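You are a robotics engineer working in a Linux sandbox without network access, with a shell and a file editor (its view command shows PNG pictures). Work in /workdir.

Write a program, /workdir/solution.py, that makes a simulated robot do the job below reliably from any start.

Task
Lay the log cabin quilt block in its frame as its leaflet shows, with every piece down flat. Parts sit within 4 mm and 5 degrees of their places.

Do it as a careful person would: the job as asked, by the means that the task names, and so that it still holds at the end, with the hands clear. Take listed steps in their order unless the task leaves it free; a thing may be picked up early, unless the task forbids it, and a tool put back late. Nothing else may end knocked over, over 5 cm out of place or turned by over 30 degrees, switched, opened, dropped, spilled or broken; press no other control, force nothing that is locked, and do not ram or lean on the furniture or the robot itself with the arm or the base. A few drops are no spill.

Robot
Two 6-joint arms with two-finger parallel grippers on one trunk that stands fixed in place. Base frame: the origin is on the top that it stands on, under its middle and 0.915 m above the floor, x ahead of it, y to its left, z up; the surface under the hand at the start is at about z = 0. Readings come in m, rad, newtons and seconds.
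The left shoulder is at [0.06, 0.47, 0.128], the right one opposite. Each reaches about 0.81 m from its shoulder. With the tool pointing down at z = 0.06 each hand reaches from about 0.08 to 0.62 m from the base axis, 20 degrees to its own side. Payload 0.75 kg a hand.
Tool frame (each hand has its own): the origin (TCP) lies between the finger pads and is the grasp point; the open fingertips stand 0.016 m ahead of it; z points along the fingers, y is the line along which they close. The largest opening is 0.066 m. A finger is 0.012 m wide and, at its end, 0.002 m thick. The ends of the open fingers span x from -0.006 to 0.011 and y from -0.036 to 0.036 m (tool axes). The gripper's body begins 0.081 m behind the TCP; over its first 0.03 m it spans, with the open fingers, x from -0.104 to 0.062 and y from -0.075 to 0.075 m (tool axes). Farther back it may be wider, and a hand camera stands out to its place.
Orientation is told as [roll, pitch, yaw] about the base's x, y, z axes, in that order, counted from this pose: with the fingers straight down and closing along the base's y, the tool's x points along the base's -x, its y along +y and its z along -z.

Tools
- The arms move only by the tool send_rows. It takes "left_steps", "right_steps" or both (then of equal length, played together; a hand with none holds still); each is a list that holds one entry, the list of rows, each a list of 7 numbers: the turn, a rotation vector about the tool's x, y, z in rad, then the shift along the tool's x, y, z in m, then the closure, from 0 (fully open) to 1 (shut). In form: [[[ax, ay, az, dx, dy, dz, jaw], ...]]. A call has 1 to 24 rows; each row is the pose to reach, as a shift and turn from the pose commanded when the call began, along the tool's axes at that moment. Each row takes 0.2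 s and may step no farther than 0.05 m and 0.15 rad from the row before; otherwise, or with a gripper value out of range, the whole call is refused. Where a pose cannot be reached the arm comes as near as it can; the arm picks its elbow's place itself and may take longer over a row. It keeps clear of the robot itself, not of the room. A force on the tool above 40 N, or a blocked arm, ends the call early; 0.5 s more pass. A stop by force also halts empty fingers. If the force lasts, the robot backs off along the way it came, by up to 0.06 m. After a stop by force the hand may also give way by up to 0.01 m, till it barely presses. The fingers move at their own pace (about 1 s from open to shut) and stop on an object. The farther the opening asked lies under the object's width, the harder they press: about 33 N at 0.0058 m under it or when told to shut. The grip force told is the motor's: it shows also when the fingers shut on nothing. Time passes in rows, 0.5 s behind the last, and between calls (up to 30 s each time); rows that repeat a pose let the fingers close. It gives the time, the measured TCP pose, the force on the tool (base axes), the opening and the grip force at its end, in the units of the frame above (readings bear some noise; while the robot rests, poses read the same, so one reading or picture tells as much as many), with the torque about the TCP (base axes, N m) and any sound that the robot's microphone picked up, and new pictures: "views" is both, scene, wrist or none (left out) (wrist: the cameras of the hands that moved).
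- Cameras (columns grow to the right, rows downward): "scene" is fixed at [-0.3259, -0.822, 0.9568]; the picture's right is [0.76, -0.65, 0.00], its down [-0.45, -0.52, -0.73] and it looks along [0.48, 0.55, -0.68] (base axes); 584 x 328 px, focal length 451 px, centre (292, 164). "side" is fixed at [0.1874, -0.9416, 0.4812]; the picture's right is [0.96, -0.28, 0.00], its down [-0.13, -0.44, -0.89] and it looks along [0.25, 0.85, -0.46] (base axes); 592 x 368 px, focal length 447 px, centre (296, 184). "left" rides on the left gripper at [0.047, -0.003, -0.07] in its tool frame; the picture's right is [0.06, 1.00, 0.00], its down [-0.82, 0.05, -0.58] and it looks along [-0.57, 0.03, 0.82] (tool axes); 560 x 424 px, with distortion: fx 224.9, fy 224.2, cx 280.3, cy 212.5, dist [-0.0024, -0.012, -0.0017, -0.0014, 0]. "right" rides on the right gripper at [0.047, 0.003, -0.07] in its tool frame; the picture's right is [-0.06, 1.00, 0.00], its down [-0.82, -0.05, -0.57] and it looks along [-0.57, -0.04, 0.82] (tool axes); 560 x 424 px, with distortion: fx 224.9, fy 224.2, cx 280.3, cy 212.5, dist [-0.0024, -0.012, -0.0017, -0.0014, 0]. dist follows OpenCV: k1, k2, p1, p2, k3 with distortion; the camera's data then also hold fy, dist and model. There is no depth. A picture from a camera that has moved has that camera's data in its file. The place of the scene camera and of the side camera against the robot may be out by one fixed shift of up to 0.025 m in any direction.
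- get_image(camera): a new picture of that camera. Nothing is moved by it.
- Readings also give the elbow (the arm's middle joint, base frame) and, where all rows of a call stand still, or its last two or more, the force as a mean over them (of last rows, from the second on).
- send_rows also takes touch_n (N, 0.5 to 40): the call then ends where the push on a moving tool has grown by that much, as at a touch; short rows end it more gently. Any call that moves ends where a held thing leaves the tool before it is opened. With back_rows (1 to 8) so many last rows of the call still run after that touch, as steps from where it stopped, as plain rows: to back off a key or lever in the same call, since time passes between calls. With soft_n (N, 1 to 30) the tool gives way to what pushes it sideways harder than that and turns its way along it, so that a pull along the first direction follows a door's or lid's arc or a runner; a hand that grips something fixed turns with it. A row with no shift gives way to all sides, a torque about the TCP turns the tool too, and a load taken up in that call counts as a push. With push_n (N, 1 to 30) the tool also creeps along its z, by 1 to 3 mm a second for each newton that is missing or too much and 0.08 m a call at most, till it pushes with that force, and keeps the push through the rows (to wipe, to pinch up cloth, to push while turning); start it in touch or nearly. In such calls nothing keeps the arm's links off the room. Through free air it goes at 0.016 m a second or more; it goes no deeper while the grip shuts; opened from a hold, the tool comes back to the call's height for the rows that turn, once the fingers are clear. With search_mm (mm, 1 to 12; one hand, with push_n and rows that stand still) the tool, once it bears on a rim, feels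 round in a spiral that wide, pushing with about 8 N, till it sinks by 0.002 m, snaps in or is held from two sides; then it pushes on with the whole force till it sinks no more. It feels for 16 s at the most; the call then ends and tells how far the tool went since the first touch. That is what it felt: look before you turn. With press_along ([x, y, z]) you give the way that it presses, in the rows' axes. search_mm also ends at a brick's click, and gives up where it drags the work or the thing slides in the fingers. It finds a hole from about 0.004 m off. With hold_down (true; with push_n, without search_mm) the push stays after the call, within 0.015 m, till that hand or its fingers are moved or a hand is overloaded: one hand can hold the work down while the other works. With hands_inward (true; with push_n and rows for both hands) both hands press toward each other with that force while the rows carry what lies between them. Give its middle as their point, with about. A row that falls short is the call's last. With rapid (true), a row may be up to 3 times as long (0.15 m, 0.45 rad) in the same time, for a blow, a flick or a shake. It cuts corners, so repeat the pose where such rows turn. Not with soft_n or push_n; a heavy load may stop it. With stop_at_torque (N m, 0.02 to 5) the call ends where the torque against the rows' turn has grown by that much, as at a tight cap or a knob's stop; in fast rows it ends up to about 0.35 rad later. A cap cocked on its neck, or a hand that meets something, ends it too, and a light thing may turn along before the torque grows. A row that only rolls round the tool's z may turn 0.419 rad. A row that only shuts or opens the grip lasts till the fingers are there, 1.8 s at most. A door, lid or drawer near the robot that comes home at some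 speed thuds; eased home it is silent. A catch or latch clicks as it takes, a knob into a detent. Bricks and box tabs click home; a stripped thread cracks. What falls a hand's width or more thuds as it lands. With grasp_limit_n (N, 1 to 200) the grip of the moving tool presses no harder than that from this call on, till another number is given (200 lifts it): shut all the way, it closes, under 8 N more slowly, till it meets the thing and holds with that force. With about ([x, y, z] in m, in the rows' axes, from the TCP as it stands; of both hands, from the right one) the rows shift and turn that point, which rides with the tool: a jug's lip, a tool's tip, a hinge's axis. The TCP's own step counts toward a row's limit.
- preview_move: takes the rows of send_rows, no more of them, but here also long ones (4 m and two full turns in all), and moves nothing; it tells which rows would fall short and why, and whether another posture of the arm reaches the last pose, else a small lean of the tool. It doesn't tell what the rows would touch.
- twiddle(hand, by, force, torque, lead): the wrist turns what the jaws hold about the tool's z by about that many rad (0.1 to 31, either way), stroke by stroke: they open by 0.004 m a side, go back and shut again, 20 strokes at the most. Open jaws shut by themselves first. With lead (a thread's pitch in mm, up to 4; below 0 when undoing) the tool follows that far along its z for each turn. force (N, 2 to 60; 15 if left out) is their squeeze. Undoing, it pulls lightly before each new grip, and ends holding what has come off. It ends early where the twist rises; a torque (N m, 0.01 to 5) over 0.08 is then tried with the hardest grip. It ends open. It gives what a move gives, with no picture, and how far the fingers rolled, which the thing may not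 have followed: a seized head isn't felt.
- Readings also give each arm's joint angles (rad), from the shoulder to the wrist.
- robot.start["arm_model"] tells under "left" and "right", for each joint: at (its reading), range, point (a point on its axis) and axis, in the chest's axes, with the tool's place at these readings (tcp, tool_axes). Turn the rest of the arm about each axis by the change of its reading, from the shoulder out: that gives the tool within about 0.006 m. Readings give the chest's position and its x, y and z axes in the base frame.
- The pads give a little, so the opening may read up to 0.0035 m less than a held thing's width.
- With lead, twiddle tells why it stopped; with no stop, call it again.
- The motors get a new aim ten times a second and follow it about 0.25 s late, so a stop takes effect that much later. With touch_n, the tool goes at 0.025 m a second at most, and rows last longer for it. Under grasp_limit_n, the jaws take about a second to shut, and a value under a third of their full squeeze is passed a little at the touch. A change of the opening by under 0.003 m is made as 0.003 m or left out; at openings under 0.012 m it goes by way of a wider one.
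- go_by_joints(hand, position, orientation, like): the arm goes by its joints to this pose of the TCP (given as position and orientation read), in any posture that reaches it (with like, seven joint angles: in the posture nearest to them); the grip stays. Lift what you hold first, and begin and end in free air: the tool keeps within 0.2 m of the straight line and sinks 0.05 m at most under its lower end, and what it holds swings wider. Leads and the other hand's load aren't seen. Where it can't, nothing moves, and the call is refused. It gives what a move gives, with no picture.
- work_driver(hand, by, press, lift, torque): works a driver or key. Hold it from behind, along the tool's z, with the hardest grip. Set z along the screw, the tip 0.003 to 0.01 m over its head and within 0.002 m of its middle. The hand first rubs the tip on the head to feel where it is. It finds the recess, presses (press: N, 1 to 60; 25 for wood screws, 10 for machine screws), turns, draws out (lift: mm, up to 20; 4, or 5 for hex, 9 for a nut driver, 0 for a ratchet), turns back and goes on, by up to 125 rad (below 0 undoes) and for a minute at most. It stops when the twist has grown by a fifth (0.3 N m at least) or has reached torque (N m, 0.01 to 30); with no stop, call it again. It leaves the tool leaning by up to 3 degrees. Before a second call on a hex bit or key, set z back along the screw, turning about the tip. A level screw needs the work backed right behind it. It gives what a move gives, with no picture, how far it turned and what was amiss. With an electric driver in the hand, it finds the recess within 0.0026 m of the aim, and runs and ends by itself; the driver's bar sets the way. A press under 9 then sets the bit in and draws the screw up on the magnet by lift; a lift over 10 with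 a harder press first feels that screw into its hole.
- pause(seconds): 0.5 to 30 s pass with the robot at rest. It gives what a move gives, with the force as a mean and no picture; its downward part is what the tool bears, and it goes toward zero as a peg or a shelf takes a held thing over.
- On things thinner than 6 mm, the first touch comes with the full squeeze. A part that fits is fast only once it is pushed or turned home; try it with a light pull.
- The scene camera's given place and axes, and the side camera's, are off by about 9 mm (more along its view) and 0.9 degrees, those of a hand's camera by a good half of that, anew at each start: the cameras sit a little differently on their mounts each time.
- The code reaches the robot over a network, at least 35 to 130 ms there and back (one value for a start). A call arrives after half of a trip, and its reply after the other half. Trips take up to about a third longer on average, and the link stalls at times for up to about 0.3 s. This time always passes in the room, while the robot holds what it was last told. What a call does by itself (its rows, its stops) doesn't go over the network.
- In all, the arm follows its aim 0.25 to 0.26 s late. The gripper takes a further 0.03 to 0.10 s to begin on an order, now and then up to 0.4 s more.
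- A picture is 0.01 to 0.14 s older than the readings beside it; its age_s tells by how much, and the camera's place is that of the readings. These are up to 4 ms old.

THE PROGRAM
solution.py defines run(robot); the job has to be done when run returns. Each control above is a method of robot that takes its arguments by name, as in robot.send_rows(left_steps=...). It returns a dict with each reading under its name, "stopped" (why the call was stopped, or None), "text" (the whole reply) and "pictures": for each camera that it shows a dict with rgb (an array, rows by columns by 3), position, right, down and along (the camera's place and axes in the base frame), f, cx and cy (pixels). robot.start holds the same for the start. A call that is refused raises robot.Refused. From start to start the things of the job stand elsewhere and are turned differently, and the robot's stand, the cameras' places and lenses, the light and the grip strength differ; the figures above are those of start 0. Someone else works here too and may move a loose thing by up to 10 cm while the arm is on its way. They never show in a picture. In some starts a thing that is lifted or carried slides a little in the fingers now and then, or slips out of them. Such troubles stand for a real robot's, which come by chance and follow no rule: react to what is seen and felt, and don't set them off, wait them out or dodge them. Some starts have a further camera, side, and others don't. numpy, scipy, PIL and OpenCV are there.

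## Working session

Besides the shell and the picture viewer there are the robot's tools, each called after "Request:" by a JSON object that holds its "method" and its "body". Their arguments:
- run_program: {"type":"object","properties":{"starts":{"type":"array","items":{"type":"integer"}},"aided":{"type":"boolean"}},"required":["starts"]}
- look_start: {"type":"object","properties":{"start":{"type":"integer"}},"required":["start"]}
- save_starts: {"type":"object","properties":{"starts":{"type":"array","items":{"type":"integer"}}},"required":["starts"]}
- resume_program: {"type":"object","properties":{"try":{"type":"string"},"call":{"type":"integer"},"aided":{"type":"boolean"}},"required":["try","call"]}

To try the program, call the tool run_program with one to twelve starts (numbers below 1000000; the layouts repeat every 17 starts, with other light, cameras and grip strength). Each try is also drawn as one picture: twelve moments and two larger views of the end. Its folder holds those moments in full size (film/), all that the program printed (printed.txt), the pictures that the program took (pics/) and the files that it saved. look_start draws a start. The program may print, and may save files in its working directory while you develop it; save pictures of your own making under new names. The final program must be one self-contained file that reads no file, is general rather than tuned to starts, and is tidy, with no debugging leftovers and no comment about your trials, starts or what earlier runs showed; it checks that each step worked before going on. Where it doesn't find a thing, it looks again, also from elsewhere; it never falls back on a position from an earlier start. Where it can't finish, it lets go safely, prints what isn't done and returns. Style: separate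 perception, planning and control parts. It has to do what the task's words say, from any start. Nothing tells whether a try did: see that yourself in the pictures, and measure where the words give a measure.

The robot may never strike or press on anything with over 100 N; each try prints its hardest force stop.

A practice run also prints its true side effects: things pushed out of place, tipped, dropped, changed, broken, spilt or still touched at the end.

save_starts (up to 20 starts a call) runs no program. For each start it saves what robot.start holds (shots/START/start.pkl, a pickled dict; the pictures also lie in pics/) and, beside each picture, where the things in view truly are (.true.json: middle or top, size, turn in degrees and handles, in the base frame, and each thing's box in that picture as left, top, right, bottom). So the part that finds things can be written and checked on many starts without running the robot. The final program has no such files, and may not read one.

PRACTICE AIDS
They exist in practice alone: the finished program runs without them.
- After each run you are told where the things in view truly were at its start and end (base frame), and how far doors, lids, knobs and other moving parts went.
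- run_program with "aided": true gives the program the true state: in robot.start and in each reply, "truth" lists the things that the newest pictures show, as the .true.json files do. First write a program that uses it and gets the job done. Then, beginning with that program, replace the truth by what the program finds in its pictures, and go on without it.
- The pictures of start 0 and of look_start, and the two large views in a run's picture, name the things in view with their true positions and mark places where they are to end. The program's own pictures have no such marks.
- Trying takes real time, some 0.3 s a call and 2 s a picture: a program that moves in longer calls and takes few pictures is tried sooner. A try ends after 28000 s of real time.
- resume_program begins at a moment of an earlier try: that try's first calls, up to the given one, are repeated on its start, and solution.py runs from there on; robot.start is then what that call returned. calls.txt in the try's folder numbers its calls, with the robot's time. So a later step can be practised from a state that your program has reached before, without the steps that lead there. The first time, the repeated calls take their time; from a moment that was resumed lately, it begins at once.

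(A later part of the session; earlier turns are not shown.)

```bash
cd /workdir && ls && wc -l src/* && cat dev/build.sh && cat dev/extra.py && cat dev/hooks.py
```

```text
dev
old
pics
runs
shots
solution.py
src
start0
v
  329 src/1_base.py
  554 src/2_perception.py
  320 src/3_scene.py
  129 src/4_control.py
  646 src/5_planning.py
 1978 total
#!/bin/sh
cd /workdir && cat src/[0-9]_*.py > solution.py
[ "$1" = final ] || cat dev/hooks.py >> solution.py
[ -f dev/extra.py ] && [ "$1" != final ] && cat dev/extra.py >> solution.py
python3 -m py_compile solution.py && rm -rf __pycache__ && wc -l solution.py
_D = {}
def _rng(job):
    if not _D: _D['rng'] = np.random.default_rng(int(abs(job.left.arm.robot.start['left_position'][0]) * 1e6) + 78)
    return _D['rng']
def _drop(job, hand, kind, tool=None):
    log('FORCED DROP', kind, job.scene.held.name)
    arm = hand.arm
    if tool is not None: arm.move(tool)
    closure = arm.closure
    arm.set_fingers(job.scene.held.size[1] + 8 * MM); arm.closure = closure; arm._rows([np.zeros(6)])
    arm.command = None
    raise Mishap('forced drop')
@_wrap(Job, 'line_up')
def _(old, s, hand, placement, within):
    piece = s.scene.held; rng = _rng(s); kind = None
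    if piece not in _D and rng.random() < .33:
        kind = _D[piece] = rng.choice(['lift', 'mid', 'seat', 'roll'], p=[.1, .55, .2, .15])
    tool = hand.arm.tool
    if kind == 'lift': _drop(s, hand, kind)
    if kind in ('mid', 'roll'):
        s.flip = hand.easiest(piece, s.scene.frame.pose @ placement, s.grip)
        goal = displaced(tool, difference(s.aloft(hand, s.tool_for(placement) @ shift(x=.05)), tool) * rng.uniform(.1, 1))
        goal = s.aloft(hand, goal @ spin(y=rng.normal(0, .12)))
        if kind == 'roll': goal = s.aloft(hand, goal @ spin(x=rng.choice([-1, 1]) * 30 * DEG))
        for other in s.hands:
            if other is not hand: s.park(other)
        _drop(s, hand, kind, goal)
    old(s, hand, placement, within)
    if kind == 'seat': _drop(s, hand, kind, s.aloft(hand, hand.arm.tool) @ shift(*rng.normal(0, .012, 2)) @ spin(z=rng.normal(0, .15)))


# ---------------- development hooks ----------------
import sys as _sys, pickle as _pickle, time as _time, os as _os, traceback as _tb
np.set_printoptions(suppress=True, linewidth=200, precision=1)
_LOG = open('log.txt', 'w'); _S = dict(n=0, call=0, t=0, job=None, replies=[]); _ims = []
def log(*a):
    print(f'[{_S["call"]:3d} {_S["t"]:5.0f}]', *a, file=_LOG); _LOG.flush()
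_print = print
def print(*a, **k):
    _print(*a, **k)
    if 'file' not in k: log('PRINT', *a)
_U = np.array([MM] * 3 + [DEG] * 3)
def _draw(pic, bodies, measured=None, z=1.5, text=''):
    im = np.clip(pic.rgb[..., ::-1] * (.7 + .3 * pic.clear[..., None]), 0, 255).astype(np.uint8)
    im = cv2.resize(im, None, fx=z, fy=z, interpolation=cv2.INTER_CUBIC)
    e = Edges(pic, bodies, measured or bodies)
    if len(e.point):
        o, s = e.offsets(2)
        for p, a, b, al in zip(e.pixel, o, s, e.alone):
            c = ((0, 255, 0) if al else (255, 255, 0)) if abs(a) < (1 if al else 2) and b > 9 else (0, 0, 255)
            cv2.circle(im, tuple(np.int32((p + .5) * z * 16 - 8).tolist()), int(z * 10), c, -1, cv2.LINE_AA, 4)
    im = np.ascontiguousarray(im[::-1, ::-1]); cv2.putText(im, text, (5, 18), 0, .55, (0, 255, 255), 1, cv2.LINE_AA)
    return im
def _save(pic, bodies, text, measured=None):
    _os.makedirs('ov', exist_ok=True); _S['n'] += 1
    cv2.imwrite(f'ov/{_S["call"]:03d}_{_S["n"]:03d}.jpg', _draw(pic, bodies, measured, text=f'{_S["call"]} {text}'), [1, 85])
def _wrap(cls, name):
    def deco(f):
        old = getattr(cls, name); setattr(cls, name, lambda *a, **k: f(old, *a, **k))
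    return deco
_sup = []
@_wrap(Fit, 'support')
def _(old, s, *b):
    r = old(s, *b); _sup[:] = [f'L{r.length:.0f} e{r.edges:.2f} c{r.colour:.2f} ends{[round(float(x),2) for x in r.ends]}', s]
    return r
@_wrap(Fit, 'conclude')
def _(old, s, ok):
    body = s.measured[0]; y = s.root @ s.moved
    a = inv(s.first[body]) @ s.picture.calibration._tool(s.picture.angles, s.first[s.picture.calibration]); b = inv(body.pose) @ s.picture.tool
    log('  follow', body.name, ok, _sup[0], 'rel', difference(b, a) / _U, 'chi %.1f' % norm(s.moved), 'at', body.pose[:3, 3] / MM, round(yaw_of(body.pose) / DEG, 1))
    _save(s.picture, s.bodies, f'{"" if ok else "FAILED "}follow {body.name} {_sup[0]}', s.measured)
    return old(s, ok)
_match = []
@_wrap(Print, '_settle')
def _(old, s, *a):
    r = old(s, *a); _match.append(round(float(r[0]), 2)); return r
@_wrap(Print, 'locate')
def _(old, s, pic, guess):
    _match.clear(); r = old(s, pic, guess); sc = _S['job'].scene
    if sc.held is None:
        piece = next(p for p in sc.pieces if s in (p.print, p.top))
        log('  print', piece.name, 'top' if s is piece.top else 'other', _match, None if r is None else difference(inv(guess) @ r, pose()) / _U)
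        if r is not None: keep, piece.pose = piece.pose, r; _save(pic, sc.bodies(), f'print {_match}', [piece]); piece.pose = keep
    return r
@_wrap(Job, '__init__')
def _(old, s, robot): old(s, robot); _S['job'] = s
@_wrap(Scene, 'follow_held')
def _(old, s, pic, grip):
    clear = pic.clear.copy(); _sup[:] = ['']; r = old(s, pic, grip)
    nominal = inv(shift(z=s.held.size[2] / 2 + FINGERTIP) @ FINGERS_DOWN)
    log('  held', _match, _sup[0], None if r is None else difference(inv(nominal) @ r, pose()) / _U, 'SLID %.1f' % ((r[2, 3] - grip[2, 3]) / MM) if r is not None and abs(r[2, 3] - grip[2, 3]) > 1e-3 else '')
    after, pic.clear = pic.clear, clear; _save(pic, s.bodies() + [s.held], f'held {r is not None} {_match} {_sup[0]}', [s.held]); pic.clear = after
    return r
@_wrap(Scene, 'shows')
def _(old, s, pic, piece):
    r = old(s, pic, piece); log('  shows', piece.name, r); return r
@_wrap(Scene, 'find_frame')
def _(old, s, pic):
    r = old(s, pic); log('  find_frame', r, _sup[:1], s.frame.pose is not None and (s.frame.pose[:2, 3] / MM, round(yaw_of(s.frame.pose) / DEG, 1)))
    r or _save(pic, s.bodies(), f'find_frame {r}'); return r
for _n in ('find_on_tray', 'find_anyhow'):
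    def _mk(n):
        @_wrap(Scene, n)
        def _(old, s, pic, piece, *a, **k):
            r = old(s, pic, piece, *a, **k)
            if r or k.get('ends') != 2:
                log('  find_piece', n, {'ends': k.get('ends')}, piece.name, r, r and (piece.pose[:3, 3] / MM, Rotation.from_matrix(piece.pose[:3, :3]).as_euler('xyz') / DEG, 'frame' * int(piece.on_frame), '' if piece.posture == FLAT else 'SIDE' if piece.posture == ON_SIDE else 'END', piece.tumbles))
                _save(pic, s.bodies(), f'{n} {piece.name} {r}')
            return r
    _mk(_n)
@_wrap(Arm, 'move')
def _(old, s, *goals, **k):
    c = _S['call']
    old(s, *goals, **k)
    log('  move', s.side[0], goals[-1][:3, 3] / MM, round(yaw_of(goals[-1] @ FINGERS_DOWN) / DEG), 'miss', difference(s.tool, goals[-1]) / _U, 'calls', _S['call'] - c, 'op', round(s.opening / MM, 1))
@_wrap(Seat, 'misfit')
def _(old, s, placement):
    r = old(s, placement)
    if _sys._getframe(2).f_code.co_name == 'ease': return r
    q = inv(s.pose) @ placement; e = apply(q @ flip_toward(0, yaw_of(q), s.period), np.array([(1, 0, -1), (-1, 0, -1)]) * s.size / 2); e = e[np.argsort(-e[:, 0])]
    log('  MISFIT along %.1f' % (e[:, 0].mean() / MM), 'outward', e[:, 1] * (s.side or 1) / MM, 'up', (e[:, 2] - FLOOR) / MM); return r
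@_wrap(HandCamera, 'calibrate')
def _(old, s, replies):
    m = s.mount; r = old(s, replies); log('  mount', s.side, r, difference(s.mount, m) / _U); return r
for _n in [n for n in ('pick', 'insert', 'hand_on', 'check', 'search', 'let_go', 'inspect', 'nudge', 'push_out', 'survey', 'set_down', 'turn_over', 'give_up_hold', 'drag', 'reach_down') if hasattr(Job, n)]:
    def _mk(n):
        @_wrap(Job, n)
        def _(old, s, *a, **k):
            log(n.upper(), *[x.name if hasattr(x, 'name') else x.arm.side for x in a if isinstance(x, (Piece, Hand))]); return old(s, *a, **k)
    _mk(_n)
class _Spy:
    def __init__(s, robot): s._r = robot; s.start = robot.start; s.Refused = robot.Refused
    def __getattr__(s, n):
        f = getattr(s._r, n)
        def g(**k):
            r = f(**k); _S['call'] += 1; _S['t'] = r.get('t', _S['t'])
            if r.get('stopped') or 'sound' in r['text'] or 'heard' in r['text']: log('REPLY', r['stopped'], [l for l in r['text'].split('\n') if not l.startswith(('left_', 'right_', 'chest'))])
            _S['replies'].append((n, {**r, 'pictures': {c: {a: b for a, b in p.items() if a != 'rgb'} for c, p in r['pictures'].items()}}))
            return r
        return g
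_run = run
def run(robot):
    t0 = _time.process_time()
    try: _run(_Spy(robot))
    except Exception: log(_tb.format_exc()); raise
    finally:
        _pickle.dump((robot.start, _S['replies']), open('replies.pkl', 'wb')); log('cpu', round(_time.process_time() - t0))
@_wrap(Arm, 'settle')
def _(old, s, goal, within):
    c = _S['call']; old(s, goal, within)
    if _S['call'] > c and _sys._getframe(2).f_code.co_name != 'move': log('  settle', 'miss', difference(s.tool, goal) / _U, 'calls', _S['call'] - c)
_grasp_for, _drag_for = grasp_for, drag_for
def grasp_for(*a):
    g = _grasp_for(*a)
    if _sys._getframe(1).f_code.co_name == 'pick' and g.merit < 0.03: log('  GRASP merit %.0f room %.1f op %.0f depth %.0f' % (g.merit / MM, g.room / MM, g.opening / MM, g.depth / MM))
    return g
def drag_for(*a):
    w = _drag_for(*a)
    if w is not None: log('  WAY', w / MM, 'snags', a[2].snags)
    return w
```

```bash
cd /workdir && sed -n 1,330p src/5_planning.py
```

```text
# ======================================================================================
# Planning
# ======================================================================================

CLEAR_HEIGHT = 62 * MM      # what travels stays above this at least
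FARTHEST_GRIP = 0.40        # farther ahead the hand would meet what stands behind the work
NEAREST_VIEW = 0.155        # nearer, the hand's camera would meet the robot
NEAREST_LEAN = 0.28         # nearer, a hand that leans outward folds its arm up
SHALLOW_GRIP = 5.4 * MM     # so deep the fingers reach down a log beside a wall
STEEPEST_GRIP = 25 * DEG    # a hand that leans more would meet the piece's neighbours
LOOKOUTS = ((0.17, 0.05), (0.28, 0.06), (0.16, 0.22), (0.29, 0.22), (0.32, 0.4), (0.19, 0.42))     # ahead, aside
ATTEMPTS = 8                # per step


class Unfinished(Exception):
    """The job cannot be completed."""


class FrameLost(Mishap):
    """The frame has to be looked for from higher up."""


class BadGrip(Mishap):
    """The held piece has to be put down and taken anew."""


def flip_toward(aim, yaw, period):
    """The turn by whole periods that brings the yaw nearest to the aim."""
    return spin(z=period * np.round((aim - yaw) / period))


# The middle's offset along the seat, the wider gap to the outer wall, the height of the higher
# end's underside, and how far that lies above the other's.
Misfit = namedtuple('Misfit', 'along gap height slant')


class Seat:
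    """Where a piece lies once all before it are pushed outward, and the walls around it.

    Its x points to the end that goes in first, the one with the higher wall; side tells which way
    along its y the outer wall is, and is 0 for the hearth.
    """

    def __init__(self, piece, walls):
        """walls maps (axis, sign) to the distance and top of the free space's wall; it is updated."""
        self.size = length, width, height = piece.size
        self.period = piece.period
        along = int(abs(piece.place[0, 0]) < 0.5)
        across, side = 1 - along, int(np.sign(piece.place[1 - along, 3]))
        end = max((1, -1), key=lambda sign: walls[along, sign][1])
        self.first_wall, self.last_wall = walls[along, end][1], walls[along, -end][1]
        self.outer_wall = walls[across, side or 1][1]
        self.slack = walls[along, 1][0] + walls[along, -1][0] - length
        centre = np.array([(walls[axis, 1][0] - walls[axis, -1][0]) / 2 for axis in (0, 1)])
        if side:
            centre[across] = side * (walls[across, side][0] - width / 2)
            walls[across, side] = (walls[across, side][0] - width, FLOOR + height)
        self.pose = level((*centre, 0), along * np.pi / 2 + (end < 0) * np.pi)
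        self.side = side * np.sign(self.pose[across, 1])

    def at(self, along, outward, first_end, last_end):
        """A pose in the frame's axes: off the seat's middle, its ends' undersides at these heights."""
        return (self.pose @ shift(along, outward * self.side, (first_end + last_end) / 2)
                @ spin(y=np.arcsin((last_end - first_end) / self.size[0])) @ shift(z=self.size[2] / 2))

    def lowest(self, depth):
        """How low the piece's underside can go before fingers that hold it so deep meet the wall."""
        return max(FLOOR + 1 * MM, self.outer_wall + 2.2 * MM + depth - self.size[2])

    def way_in(self, lowest):
        """The poses that lead from above the seat to between its walls, and last down to the lowest.

        A log dips one end in, well clear of the walls, and slides up to that end's wall; that
        brings the other end clear, so it can go down level.  The hearth goes straight down.
        """
        within = max(lowest, self.last_wall - 5 * MM)
        if not self.side:
            return [self.at(0, 0, height, height) for height in (self.first_wall + 3 * MM, within, lowest)]
        first, last = self.first_wall - 4.5 * MM, self.last_wall + 3.5 * MM
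        back, ahead, inward = self.slack / 2 - 4.5 * MM, 3 * MM - self.slack / 2, -4 * MM
        return [self.at(back, inward, first + 9.5 * MM, last + 9.5 * MM), self.at(back, inward, first, last),
                self.at(ahead, inward, first, last), self.at(ahead, inward, within, within),
                self.at(ahead, inward, lowest, lowest)]

    def misfit(self, placement):
        """How a piece at a pose in the frame's axes is off the seat."""
        placement = inv(self.pose) @ placement
        ends = apply(placement @ flip_toward(0, yaw_of(placement), self.period),
                     np.array([(1, 0, -1), (-1, 0, -1)]) * self.size / 2)
        gaps = -ends[:, 1] * self.side if self.side else abs(ends[:, 1])
        return Misfit(abs(ends[:, 0].mean()), gaps.max(), ends[:, 2].max(), np.ptp(ends[:, 2]))

    def holds(self, placement):
        """Whether a piece at that pose in the frame's axes is laid."""
        misfit = self.misfit(placement)
        return (misfit.height < FLOOR + 3 * MM and misfit.along < self.slack / 2 + 1.5 * MM
                and misfit.gap < (1.5 if self.side else 3) * MM)


Grasp = namedtuple('Grasp', 'merit room tool opening depth')


def finger_room(opening):
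    """Points that fill the lower part of both fingers, in the tool frame."""
    up, along, out, side = np.meshgrid(np.arange(0, 41, 5) * MM, (0, 0.5, 1), (0, 0.5, 1), (1, -1))
    return np.stack([-4.75 * MM - 0.37 * up + along * (9.5 * MM + 0.57 * up),
                     side * (opening / 2 + out * (3.1 * MM + 0.43 * up)), FINGERTIP - up], -1).reshape(-1, 3)


def hold_along(piece, placement):
    """Where along its x the piece is best taken: at its middle, unless that is too far ahead."""
    return np.clip(min(0, FARTHEST_GRIP - placement[0, 3]) * placement[0, 0], -piece.size[0] / 4, piece.size[0] / 4)


def grasp_for(scene, chain, piece, pictures, way=(0, 0, 0)):
    """The grasp, for the piece shifted by a way, that is as deep, as near the middle and as wide open as
    the neighbours allow, both the known ones and those that only the pictures show.  It leans with the
    piece as far as the arm can."""
    length, width, height = piece.size
    flip = flip_toward(yaw_of(pictures[-1].tool @ FINGERS_DOWN), yaw_of(piece.pose), piece.period)
    placement = shift(*way) @ piece.pose @ flip
    best = hold_along(piece, placement)
    others = [along for along in np.linspace(-0.35, 0.35, 11) * (length - 10 * MM)
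              if apply(placement, (along, 0, 0))[0] < FARTHEST_GRIP]
    for steepest in np.linspace(STEEPEST_GRIP, 0, 6):
        righting = turn(unit(np.cross(placement[2, :3], (0, 0, -1))) * max(0, tilt_of(placement) - steepest))
        if chain.reaches(placement @ pose(rotation=righting) @ shift(z=height / 2 + 30 * MM) @ FINGERS_DOWN):
            break
    depths, plays = (min(11 * MM, 0.6 * height), 6 * MM), (8 * MM, 5 * MM, 3 * MM)
    if piece.snags:         # something unknown, such as a tray's lip, is close by
        depths, plays = [SHALLOW_GRIP], [3.5 * MM]
    options = []
    for along, depth, play in product([best] + others, depths, plays):
        tool = placement @ pose((along, 0, 0), righting) @ shift(z=height / 2 + FINGERTIP - depth) @ FINGERS_DOWN
        opening = min(width + 2 * play, Arm.WIDEST)
        fingers = apply(tool, finger_room(opening))
        room = min(scene.clearance(fingers, but=piece), 2.5 * MM)
        doubt = max(scene.clutter(picture, fingers) for picture in pictures)
        merit = 10 * room + depth + play - 0.2 * abs(along - best) - ramp(doubt, 0.03, 0.12) * 40 * MM
        options.append(Grasp(merit, room, tool, opening, depth))
    return max(options, key=itemgetter(0))


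def drag_for(scene, chain, piece, picture):
    """The way by which to drag the piece sideways, if the fingers have no room beside it; else None.
    Where it is not known what is in their way, that is toward the frame, and next time from it."""
    too_low = piece.pose[2, 3] + piece.size[2] / 2 < TRAY_LIP + 3.5 * MM     # to be taken above a tray's lip
    stuck = piece.snags >= (1 if too_low else 2)
    here = grasp_for(scene, chain, piece, [picture])
    if here.room > -1 * MM and not stuck:
        return None
    sideways = unit(here.tool[:3, 1] * (1, 1, 0))
    sideways *= np.copysign(1, sideways @ difference(scene.frame.pose, piece.pose)[:3]) * (1 if piece.snags % 2 else -1)
    options = []
    for distance in np.array([12, 8, 4, -4, -8, -12]) * MM:
        way = distance * sideways
        lifted = apply(piece.pose, piece.points(25)) + way + (0, 0, piece.size[2] / 2)
        crowding = min(scene.clearance(lifted, but=piece), 0)
        options.append((grasp_for(scene, chain, piece, [picture], way).merit + 3 * crowding + 0.2 * distance, way))
    merit, way = max(options, key=itemgetter(0))
    return way if stuck or merit > here.merit + 10 * MM else None


class Hand:
    """An arm with its camera."""

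    def __init__(self, robot, side):
        self.arm = Arm(robot, side)
        self.camera = HandCamera(robot.start, self.arm.calibration)
        self.outward = 1 if side == 'left' else -1
        self.easy_yaw = -30 * DEG * self.outward
        self.home = self.station(0.2, 0.22) if side == 'left' else self.station(0.24, 0.37)
        self.parked = False

    def station(self, ahead, aside, height=0.3):
        return self.arm.chain.drawn_in(shift(ahead, aside * self.outward, height) @ FINGERS_DOWN)

    def easiest(self, piece, placement, grip=FINGERS_DOWN):
        """The turn of the piece into itself that spares the wrist, for a pose and a grip."""
        return flip_toward(self.easy_yaw, yaw_of(placement @ inv(grip) @ FINGERS_DOWN), piece.period)

    def reaches(self, piece, placement):
        """Whether it can carry the piece to above that pose."""
        return self.arm.chain.reaches(shift(*placement[:2, 3], CLEAR_HEIGHT + piece.size[2] + 8 * MM) @ FINGERS_DOWN)


class Job:
    JOLT = spread(0.8, 0, 0, 0.4)       # how far the loose frame slides at a touch

    def __init__(self, robot):
        self.left, self.right = self.hands = Hand(robot, 'left'), Hand(robot, 'right')
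        self.scene = Scene([hand.arm.calibration for hand in self.hands])
        walls = {(axis, sign): (OPENING, RIM_TOP) for axis in (0, 1) for sign in (1, -1)}
        self.seats = {piece: Seat(piece, walls) for piece in self.scene.pieces}
        self.active = self.right    # the hand that moved last
        self.holder = None          # the hand that holds scene.held
        self.grip = None            # that piece's pose in its tool frame
        self.origin = None          # where it was taken from
        self.flip = None            # and which way round it is to be put down

    # ---- getting about ----

    def rise(self, hand, tool):
        """How far the hand has to rise from a pose to pass over the work with what it holds."""
        lowest = tool[2, 3] - FINGERTIP - 10 * MM
        if hand is self.holder:
            lowest = apply(tool @ self.grip, self.scene.held.points())[:, 2].min()
        return max(0, max(CLEAR_HEIGHT, self.scene.highest() + 7 * MM) - lowest)

    def aloft(self, hand, tool):
        return hand.arm.chain.drawn_in(shift(z=self.rise(hand, tool)) @ tool)

    def travel(self, hand, goal):
        """Goes up, over and down to the goal, the other hand having made way."""
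        for other in self.hands:
            if other is not hand:
                self.park(other)
        self.active, hand.parked = hand, False
        self._fly(hand, goal)

    def _fly(self, hand, goal):
        low = [tool for tool in (hand.arm.tool, goal) if self.rise(hand, tool) > 4 * MM]
        hand.arm.move(*(self.aloft(hand, tool) for tool in low), goal)

    def park(self, hand):
        if not hand.parked:
            self._fly(hand, hand.home)
            hand.parked = True

    # ---- looking ----

    def picture(self, hand):
        """A new picture.  If the hand holds a piece, it also tells how the piece sits."""
        picture = hand.camera.picture(hand.arm.photograph())
        self.scene.enter(picture)
        if hand is self.holder:
            self.check_hold()
            grip = self.scene.follow_held(picture, self.grip)
            if grip is None:
                raise BadGrip(f'the {self.scene.held.name} is not seen in the fingers')
            self.grip = grip
        return picture

    def see_frame(self, picture, *unsettled):
        scene = self.scene
        if not scene.follow_frame(picture, *unsettled):
            scene.unsettle(scene.frame, spread(5, 0, 0, 2))
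            if not scene.follow_frame(picture, *unsettled, anew=True):
                raise FrameLost('the frame is not where it was')

    def see_piece(self, hand, piece, own):
        """Looks at a piece that may have shifted by a spread.  Gives the picture."""
        scene, picture = self.scene, self.picture(hand)
        if scene.by_frame(piece.pose):
            self.see_frame(picture, piece)
        scene.unsettle(piece, own)
        if not scene.follow_piece(picture, piece):
            piece.lose()
            raise Mishap(f'the {piece.name} is not where it was')
        scene.recognise(picture, piece)
        return picture

    def find_frame(self, hand):
        for ahead, aside in ((0.19, 0.05), (0.28, 0.12), (0.19, 0.22), (0.3, 0.3)):
            self.travel(hand, hand.station(ahead, aside, 0.25))
            if self.scene.find_frame(self.picture(hand)):
                return
        raise Unfinished('the frame is not to be found')

    def calibrate(self, hand):
        for aside in (0.05, 0.2, 0.3):
            hand.arm.set_fingers(25 * MM, wait=False)
            self.travel(hand, hand.station(0.19, aside, 0.25))
            narrow = hand.arm.photograph()
            hand.arm.set_fingers(Arm.WIDEST)
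            if hand.camera.calibrate([narrow, hand.arm.photograph()]):
                return
        raise Unfinished(f'the {hand.arm.side} camera does not show the fingers')

    def survey(self, hand):
        """Gets to know the hand's camera, the frame and the pieces on the hand's own tray."""
        self.calibrate(hand)
        self.find_frame(hand)
        self.park(hand)
        self.scene.find_missing(self.picture(hand))

    def hover(self, hand, piece, placement):
        """Goes to where all of the piece shows, if it lies at that pose."""
        length, _, height = piece.size
        over = level(placement[:3, 3], yaw_of(placement @ hand.easiest(piece, placement)))
        view = over @ shift(-max(0, length / 2 - 25 * MM), 0, height / 2 + 66 * MM) @ FINGERS_DOWN
        self.travel(hand, self.aloft(hand, shift(x=min(0, FARTHEST_GRIP - view[0, 3])) @ view))

    def spot(self, hand, piece):
        """Whether the piece shows from where the hand is; what is doubtful gets a closer look."""
        scene, picture = self.scene, self.picture(hand)
        scene.find_missing(picture)
        if piece.pose is None and scene.find_anyhow(picture, piece, ends=0, share=0.6):
            glimpse, piece.pose = piece.pose, None
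            if hand.reaches(piece, glimpse):
                self.hover(hand, piece, glimpse)
                picture = self.picture(hand)
                if scene.by_frame(glimpse):
                    self.see_frame(picture)
                scene.find_closely(picture, piece, glimpse)
        return piece.pose is not None

    def search(self, piece):
        """Looks over the table, first where the piece was last, until it is found."""
        near = [hand for hand in self.hands if piece.trace is not None and hand.reaches(piece, piece.trace)]
        for hand in sorted(self.hands, key=lambda hand: (hand not in near, hand is not self.active)):
            stations = [hand.home] + [hand.station(*place, 0.22) for place in LOOKOUTS]
            if hand in near:
                ahead, aside = piece.trace[:2, 3] * (1, hand.outward)
                stations.insert(0, hand.station(np.clip(ahead - 0.03, 0.16, 0.34), aside, 0.18))
            for station in stations:
                hand.arm.set_fingers(Arm.WIDEST, wait=False)
                self.travel(hand, station)
                if self.spot(hand, piece):
                    return
        raise Unfinished(f'the {piece.name} is not to be found')

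    # ---- taking and putting ----

    def seat_of(self, piece):
        return self.scene.frame.pose @ self.seats[piece].pose

    def free_place(self, hand, piece):
```

```bash
cd /workdir && sed -n 330,650p src/5_planning.py
```

```text
    def free_place(self, hand, piece):
        """The outermost place on the hand's tray that is known to be free, if there is one."""
        places = [each.footing for each in self.scene.pieces
                  if each.footing is not None and (each.laid or each is piece) and hand.reaches(piece, each.footing)]
        return max(places, key=lambda place: place[1, 3] * hand.outward, default=None)

    def can_go_on(self, hand, piece):
        """Whether the hand gets to where the piece goes next, and not far across, where it is unsteady."""
        if piece.overturned:
            return self.free_place(hand, piece) is not None
        seat = self.seat_of(piece)
        return hand.reaches(piece, seat) and seat[1, 3] * hand.outward > -0.05

    def hand_for(self, piece):
        able = [hand for hand in (self.right, self.left) if hand.reaches(piece, piece.pose)]
        if not able:
            raise Unfinished(f'the {piece.name} is out of reach')
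        return max(able, key=lambda hand: self.can_go_on(hand, piece))

    def look_over(self, hand, piece):
        hand.arm.set_fingers(piece.size[1] + 16 * MM, wait=False)
        self.hover(hand, piece, piece.pose)
        return self.see_piece(hand, piece, piece.freedom(2, 2, 0.5, 0))

    def drag(self, hand, piece, way):
        """Presses the shut fingers on the piece and drags it by a way, and by as much more as the arm yields."""
        arm = hand.arm
        top = apply(piece.pose, (hold_along(piece, piece.pose), 0, piece.size[2] / 2))
        touching = level(top - way / 3, yaw_of(arm.tool @ FINGERS_DOWN)) @ shift(z=FINGERTIP) @ FINGERS_DOWN
        pressing = shift(z=-4 * MM) @ touching
        arm.set_fingers(0)
        arm.move(shift(z=10 * MM) @ touching, within=1.5 * MM)
        arm.move(pressing, shift(*way + 3 * MM * unit(way)) @ pressing, pace=Arm.GENTLE)
        arm.move(shift(z=10 * MM) @ arm.tool, pace=Arm.GENTLE)
        piece.pose = shift(*way) @ piece.pose
        self.scene.unsettle(piece, piece.freedom(2, 4, 0, 0))
        if self.scene.by_frame(piece.pose):
            self.scene.unsettle(self.scene.frame, 3 * self.JOLT)

    def reach_down(self, hand, piece, grasp):
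        """Lowers the open fingers around the piece."""
        arm = hand.arm
        if abs(arm.opening - grasp.opening) > 3 * MM:
            arm.set_fingers(grasp.opening)
        arm.move(grasp.tool @ shift(z=-grasp.depth - 4 * MM), pace=Arm.SLOW)
        if self.scene.by_frame(piece.pose):
            self.scene.unsettle(self.scene.frame, self.JOLT / 2)
        arm.move(grasp.tool, pace=Arm.GENTLE)
        if difference(arm.tool, grasp.tool)[2] > 3.5 * MM:
            raise Mishap(f'the fingers do not get down beside the {piece.name}')
        arm.settle(grasp.tool, within=1 * MM)

    def pick(self, hand, piece):
        arm, scene = hand.arm, self.scene
        picture = self.look_over(hand, piece)
        way = drag_for(scene, arm.chain, piece, picture)
        if way is not None:
            self.drag(hand, piece, way)
            picture = self.look_over(hand, piece)
        grasp = grasp_for(scene, arm.chain, piece, [picture])
        arm.move(grasp.tool @ shift(z=-grasp.depth - 10 * MM))
        closer = self.see_piece(hand, piece, piece.freedom(0.5, 0.5, 0, 0))
        grasp = grasp_for(scene, arm.chain, piece, [picture, closer])
        self.origin = piece.pose
        if piece.footing is None:
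            piece.footing = level(piece.pose[:3, 3] - (0, 0, piece.size[2] / 2), wrap(yaw_of(piece.pose), np.pi))
        piece.snags += 1
        self.reach_down(hand, piece, grasp)
        self.take(hand, piece)
        piece.snags = 0
        arm.move(self.aloft(hand, arm.tool), pace=Arm.SLOW)
        self.check_hold()

    def take(self, hand, piece):
        """Shuts the fingers on the piece, which brings it into their middle and square to them."""
        grip = inv(hand.arm.tool) @ piece.pose
        side = grip[:3, abs(grip[1, :2]).argmax()]
        self.grip = displaced(grip, np.r_[0, -grip[1, 3], 0, np.cross(side, (0, np.sign(side[1]), 0))])
        self.holder, self.scene.held = hand, piece
        piece.on_frame = False
        hand.arm.set_fingers(piece.size[1] - 7 * MM)
        self.check_hold()

    def holds(self):
        return -4.5 * MM < self.holder.arm.opening - self.scene.held.size[1] < 2 * MM

    def check_hold(self):
        if not self.holds():
            raise Mishap(f'the {self.scene.held.name} is not in the fingers')

    def let_go(self, base, play=6 * MM):
        """Opens the fingers, so that the piece settles on the height base."""
        arm, piece = self.holder.arm, self.scene.held
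        placement = arm.tool @ self.grip
        self.scene.put(piece, level((*placement[:2, 3], base + piece.size[2] / 2), yaw_of(placement)),
                       piece.freedom(1.5, 1.5, 0, 0), arm)
        self.holder = self.scene.held = None
        arm.set_fingers(piece.size[1] + 2 * play)

    def give_up_hold(self, play):
        """Opens the fingers a little, not knowing where the piece will be found."""
        arm, piece = self.holder.arm, self.scene.held
        piece.pose = arm.tool @ self.grip
        piece.lose()
        self.holder = self.scene.held = None
        arm.set_fingers(arm.opening + 2 * play)

    def standing(self):
        """The held piece's pose over a place, the way round that it is held."""
        piece = self.scene.held
        return shift(z=piece.size[2] / 2) @ flip_toward(0, yaw_of(inv(self.grip) @ FINGERS_DOWN), piece.period)

    def set_down(self):
        """Puts the held piece on a free place, or else back to where it was taken from."""
        hand, piece = self.holder, self.scene.held
        place = self.free_place(hand, piece)
        rest = self.origin if place is None else place @ self.standing()
        tool = shift(z=1 * MM) @ rest @ inv(self.grip)
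        self.travel(hand, self.aloft(hand, tool))
        hand.arm.move(tool, pace=Arm.SLOW)
        self.let_go(rest[2, 3] - piece.size[2] / 2)

    def tool_for(self, placement):
        """The tool's pose that brings the held piece to a pose in the frame's axes."""
        return self.scene.frame.pose @ placement @ self.flip @ inv(self.grip)

    def line_up(self, hand, placement, within):
        """Brings the held piece from behind, where the frame shows best, to a pose above it."""
        self.flip = hand.easiest(self.scene.held, self.scene.frame.pose @ placement, self.grip)
        tool = self.tool_for(placement)
        behind = tool @ shift(x=60 * MM)
        behind[0, 3] = max(behind[0, 3], min(tool[0, 3], NEAREST_VIEW))
        self.travel(hand, self.aloft(hand, behind))
        for _ in range(6):
            self.see_frame(self.picture(hand))
            miss = difference(self.tool_for(placement), hand.arm.tool)
            if max(abs(miss[:3]).max(), abs(miss[3:]).max() * self.scene.held.size[0] / 2) < within:
                return
            hand.arm.move(self.tool_for(placement), pace=Arm.SLOW, within=within * 0.6)
        raise Mishap(f'the {self.scene.held.name} does not line up')

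    def way_in(self, piece):
        seat = self.seats[piece]
        return seat.way_in(seat.lowest(piece.size[2] / 2 - apply(inv(self.grip), (0, 0, FINGERTIP))[2]))

    def held_misfit(self, hand, piece):
        """Looks how the held piece is off its seat, after it may have touched the frame."""
        self.scene.unsettle(self.scene.frame, self.JOLT)
        self.see_frame(self.picture(hand))
        return self.seats[piece].misfit(inv(self.scene.frame.pose) @ hand.arm.tool @ self.grip)

    def ease(self, hand, piece, *placements):
        """Moves the held piece gently through poses in the frame's axes.  Gives its misfit."""
        hand.arm.move(*map(self.tool_for, placements), pace=Arm.GENTLE)
        misfit = self.held_misfit(hand, piece)
        if misfit.height > self.seats[piece].misfit(placements[-1]).height + 3.5 * MM:
            raise Mishap(f'the {piece.name} does not go down')
        return misfit

    def push_out(self, hand, piece):
        """Lets the log settle, takes it by its very top, so that the fingers clear the outer wall,
        and slides it to that wall."""
        arm, seat = hand.arm, self.seats[piece]
        self.let_go(FLOOR, play=2 * MM)
        excess = FLOOR + piece.size[2] - apply(arm.tool, (0, 0, FINGERTIP))[2] - SHALLOW_GRIP
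        if abs(excess) > 1.1 * MM:
            arm.move(shift(z=excess) @ arm.tool, pace=Arm.GENTLE)
        self.take(hand, piece)
        if self.held_misfit(hand, piece).slant > (2.6 if seat.last_wall == RIM_TOP else 4.5) * MM:
            raise Mishap(f'an end of the {piece.name} is caught on the wall')
        for push in (1.5 * MM, 2 * MM, 3 * MM):
            if self.ease(hand, piece, seat.at(0, push, FLOOR, FLOOR)).gap < 0.7 * MM:
                break

    def insert(self, hand, piece):
        """Lowers the held piece into its seat and lets go."""
        is_log = bool(self.seats[piece].side)
        self.line_up(hand, self.way_in(piece)[0], (2.5 if is_log else 1.3) * MM)
        self.ease(hand, piece, *self.way_in(piece)[1:-1])
        hand.arm.move(self.tool_for(self.way_in(piece)[-1]), pace=Arm.GENTLE)
        if is_log:
            self.push_out(hand, piece)
        self.let_go(FLOOR)
        self.scene.unsettle(self.scene.frame, self.JOLT)

    def hand_on(self, hand, piece):
        """Rests the piece where both hands reach it: on the first log, or else beside the frame.  The
        second log would hardly show on the first, so it goes on the frame's floor."""
        frame, (first, second) = self.scene.frame, self.scene.pieces[:2]
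        spots = [(-45 * MM, FLOOR)] * (piece is second) + [(5 * MM, FLOOR + first.size[2])] * first.laid
        spots.append((55 * MM, 0))
        for outward, base in spots:
            rest = self.seats[first].at(0, outward, base, base) @ shift(z=(piece.size[2] - first.shape[2]) / 2)
            if all(each.reaches(piece, frame.pose @ rest) for each in self.hands):
                self.line_up(hand, shift(z=20 * MM) @ rest, 3 * MM)
                hand.arm.move(self.tool_for(shift(z=5 * MM) @ rest), self.tool_for(shift(z=0.5 * MM) @ rest),
                              pace=2 * Arm.GENTLE)
                self.let_go(base)
                self.scene.unsettle(frame, self.JOLT)
                return
        raise Unfinished(f'the {piece.name} cannot be handed on')

    def turn_over(self, hand, piece):
        """Stands the held piece on an edge and tips it outward onto its next face."""
        arm, out, (_, width, height) = hand.arm, hand.outward, piece.size
        place = self.free_place(hand, piece)
        edge = place @ shift(np.clip(NEAREST_LEAN - place[0, 3], 0, 25 * MM), -out * height / 2, -1.5 * MM)
        tipped = edge @ spin(x=-out * 50 * DEG) @ shift(y=-out * width / 2) @ self.standing()
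        self.travel(hand, self.aloft(hand, tipped @ inv(self.grip)))
        self.picture(hand)
        tool = tipped @ inv(self.grip)
        arm.move(shift(z=10 * MM) @ tool, pace=Arm.SLOW, within=1.5 * MM)
        arm.move(tool, pace=Arm.GENTLE)
        self.give_up_hold(play=1.7 * MM)
        tool = shift(*place[:3, :3] @ (0, out * 18 * MM, 3 * MM)) @ tool
        arm.move(tool, tool @ shift(z=-50 * MM), pace=2 * Arm.GENTLE)

    def seated(self, piece):
        return (piece.on_frame and not piece.overturned
                and self.seats[piece].holds(inv(self.scene.frame.pose) @ piece.pose))

    def check(self, hand, piece):
        """Looks whether the piece lies flat in its seat."""
        self.hover(hand, piece, piece.pose)
        picture = self.see_piece(hand, piece, piece.freedom(0.5, 0.5, 2, 2))
        if not self.seated(piece):
            raise Mishap(f'the {piece.name} does not sit well')
        flat = level((*piece.pose[:2, 3], FLOOR + piece.size[2] / 2), yaw_of(piece.pose))
        self.scene.put(piece, flat, piece.freedom(0.5, 0.4, 0, 0), picture)
        piece.laid = True

    # ---- the whole ----

    def lay(self, piece):
        """Takes the piece from wherever it is to its seat, by way of the other hand if need be."""
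        for _ in range(9):
            if self.holder is None:
                if piece.pose is None:
                    self.search(piece)
                if self.seated(piece):
                    return self.check(self.active, piece)
                self.pick(self.hand_for(piece), piece)
            if not self.can_go_on(self.holder, piece):
                self.hand_on(self.holder, piece)
            elif piece.overturned:
                self.turn_over(self.holder, piece)
            else:
                self.insert(self.holder, piece)
                return self.check(self.active, piece)
        raise Mishap(f'the {piece.name} does not get upright into a hand that reaches its seat')

    def recover(self, mishap):
        """Gets back to a state from which a step can begin."""
        for hand in self.hands:
            if hand.arm.command is None:
                hand.arm.regain(self.rise(hand, hand.arm.tool), hand.easy_yaw + np.array([-90, 90]) * DEG)
                self.scene.forget_around(hand.arm.tool)     # what it met may not be where it was seen
        if self.holder and not self.holds():
            self.give_up_hold(play=4 * MM)
        if self.holder and isinstance(mishap, (BadGrip, OutOfReach)):
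            self.set_down()
        if isinstance(mishap, FrameLost):
            self.find_frame(self.active)

    def persist(self, step, *arguments):
        """Does a step, and does it again after each mishap."""
        mishap = None
        for _ in range(ATTEMPTS):
            try:
                self.recover(mishap)
                return step(*arguments)
            except Mishap as trouble:
                print(f'Mishap: {trouble}.')
                mishap = trouble
        raise Unfinished(mishap)

    def inspect(self):
        """Looks over the finished block until it has seen every piece in it."""
        hand, unseen = self.right, self.scene.pieces
        hand.arm.set_fingers(Arm.WIDEST, wait=False)
        for back, aside in ((0.06, 0), (0.02, 0.05), (0.02, -0.05)):
            self.travel(hand, hand.arm.chain.drawn_in(self.scene.frame.pose @ shift(-back, aside, 0.22) @ FINGERS_DOWN))
            picture = self.picture(hand)
            self.see_frame(picture)
            unseen = [piece for piece in unseen if not (self.scene.shows(picture, piece) and self.seated(piece))]
            if not unseen:
                return
        for piece in unseen:
            piece.laid = False
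        raise Unfinished('the last look does not show every piece in its seat')

    def work(self):
        for hand in (self.right, self.left):
            self.persist(self.survey, hand)
        for piece in self.scene.pieces:
            self.persist(self.lay, piece)
        self.persist(self.inspect)

    def leave(self):
        if self.holder:
            self.set_down()
        for hand in self.hands:
            self.park(hand)


def run(robot):
    job = Job(robot)
    try:
        job.work()
        print('The quilt block is laid.')
    except Unfinished as reason:
        missing = ', '.join(piece.name for piece in job.scene.pieces if not piece.laid)
        print(f'Not done, as {reason}.  Not laid: {missing or "nothing"}.')
    try:
        job.persist(job.leave)
    except Unfinished as reason:
        print(f'The hands are not clear, as {reason}.')
```

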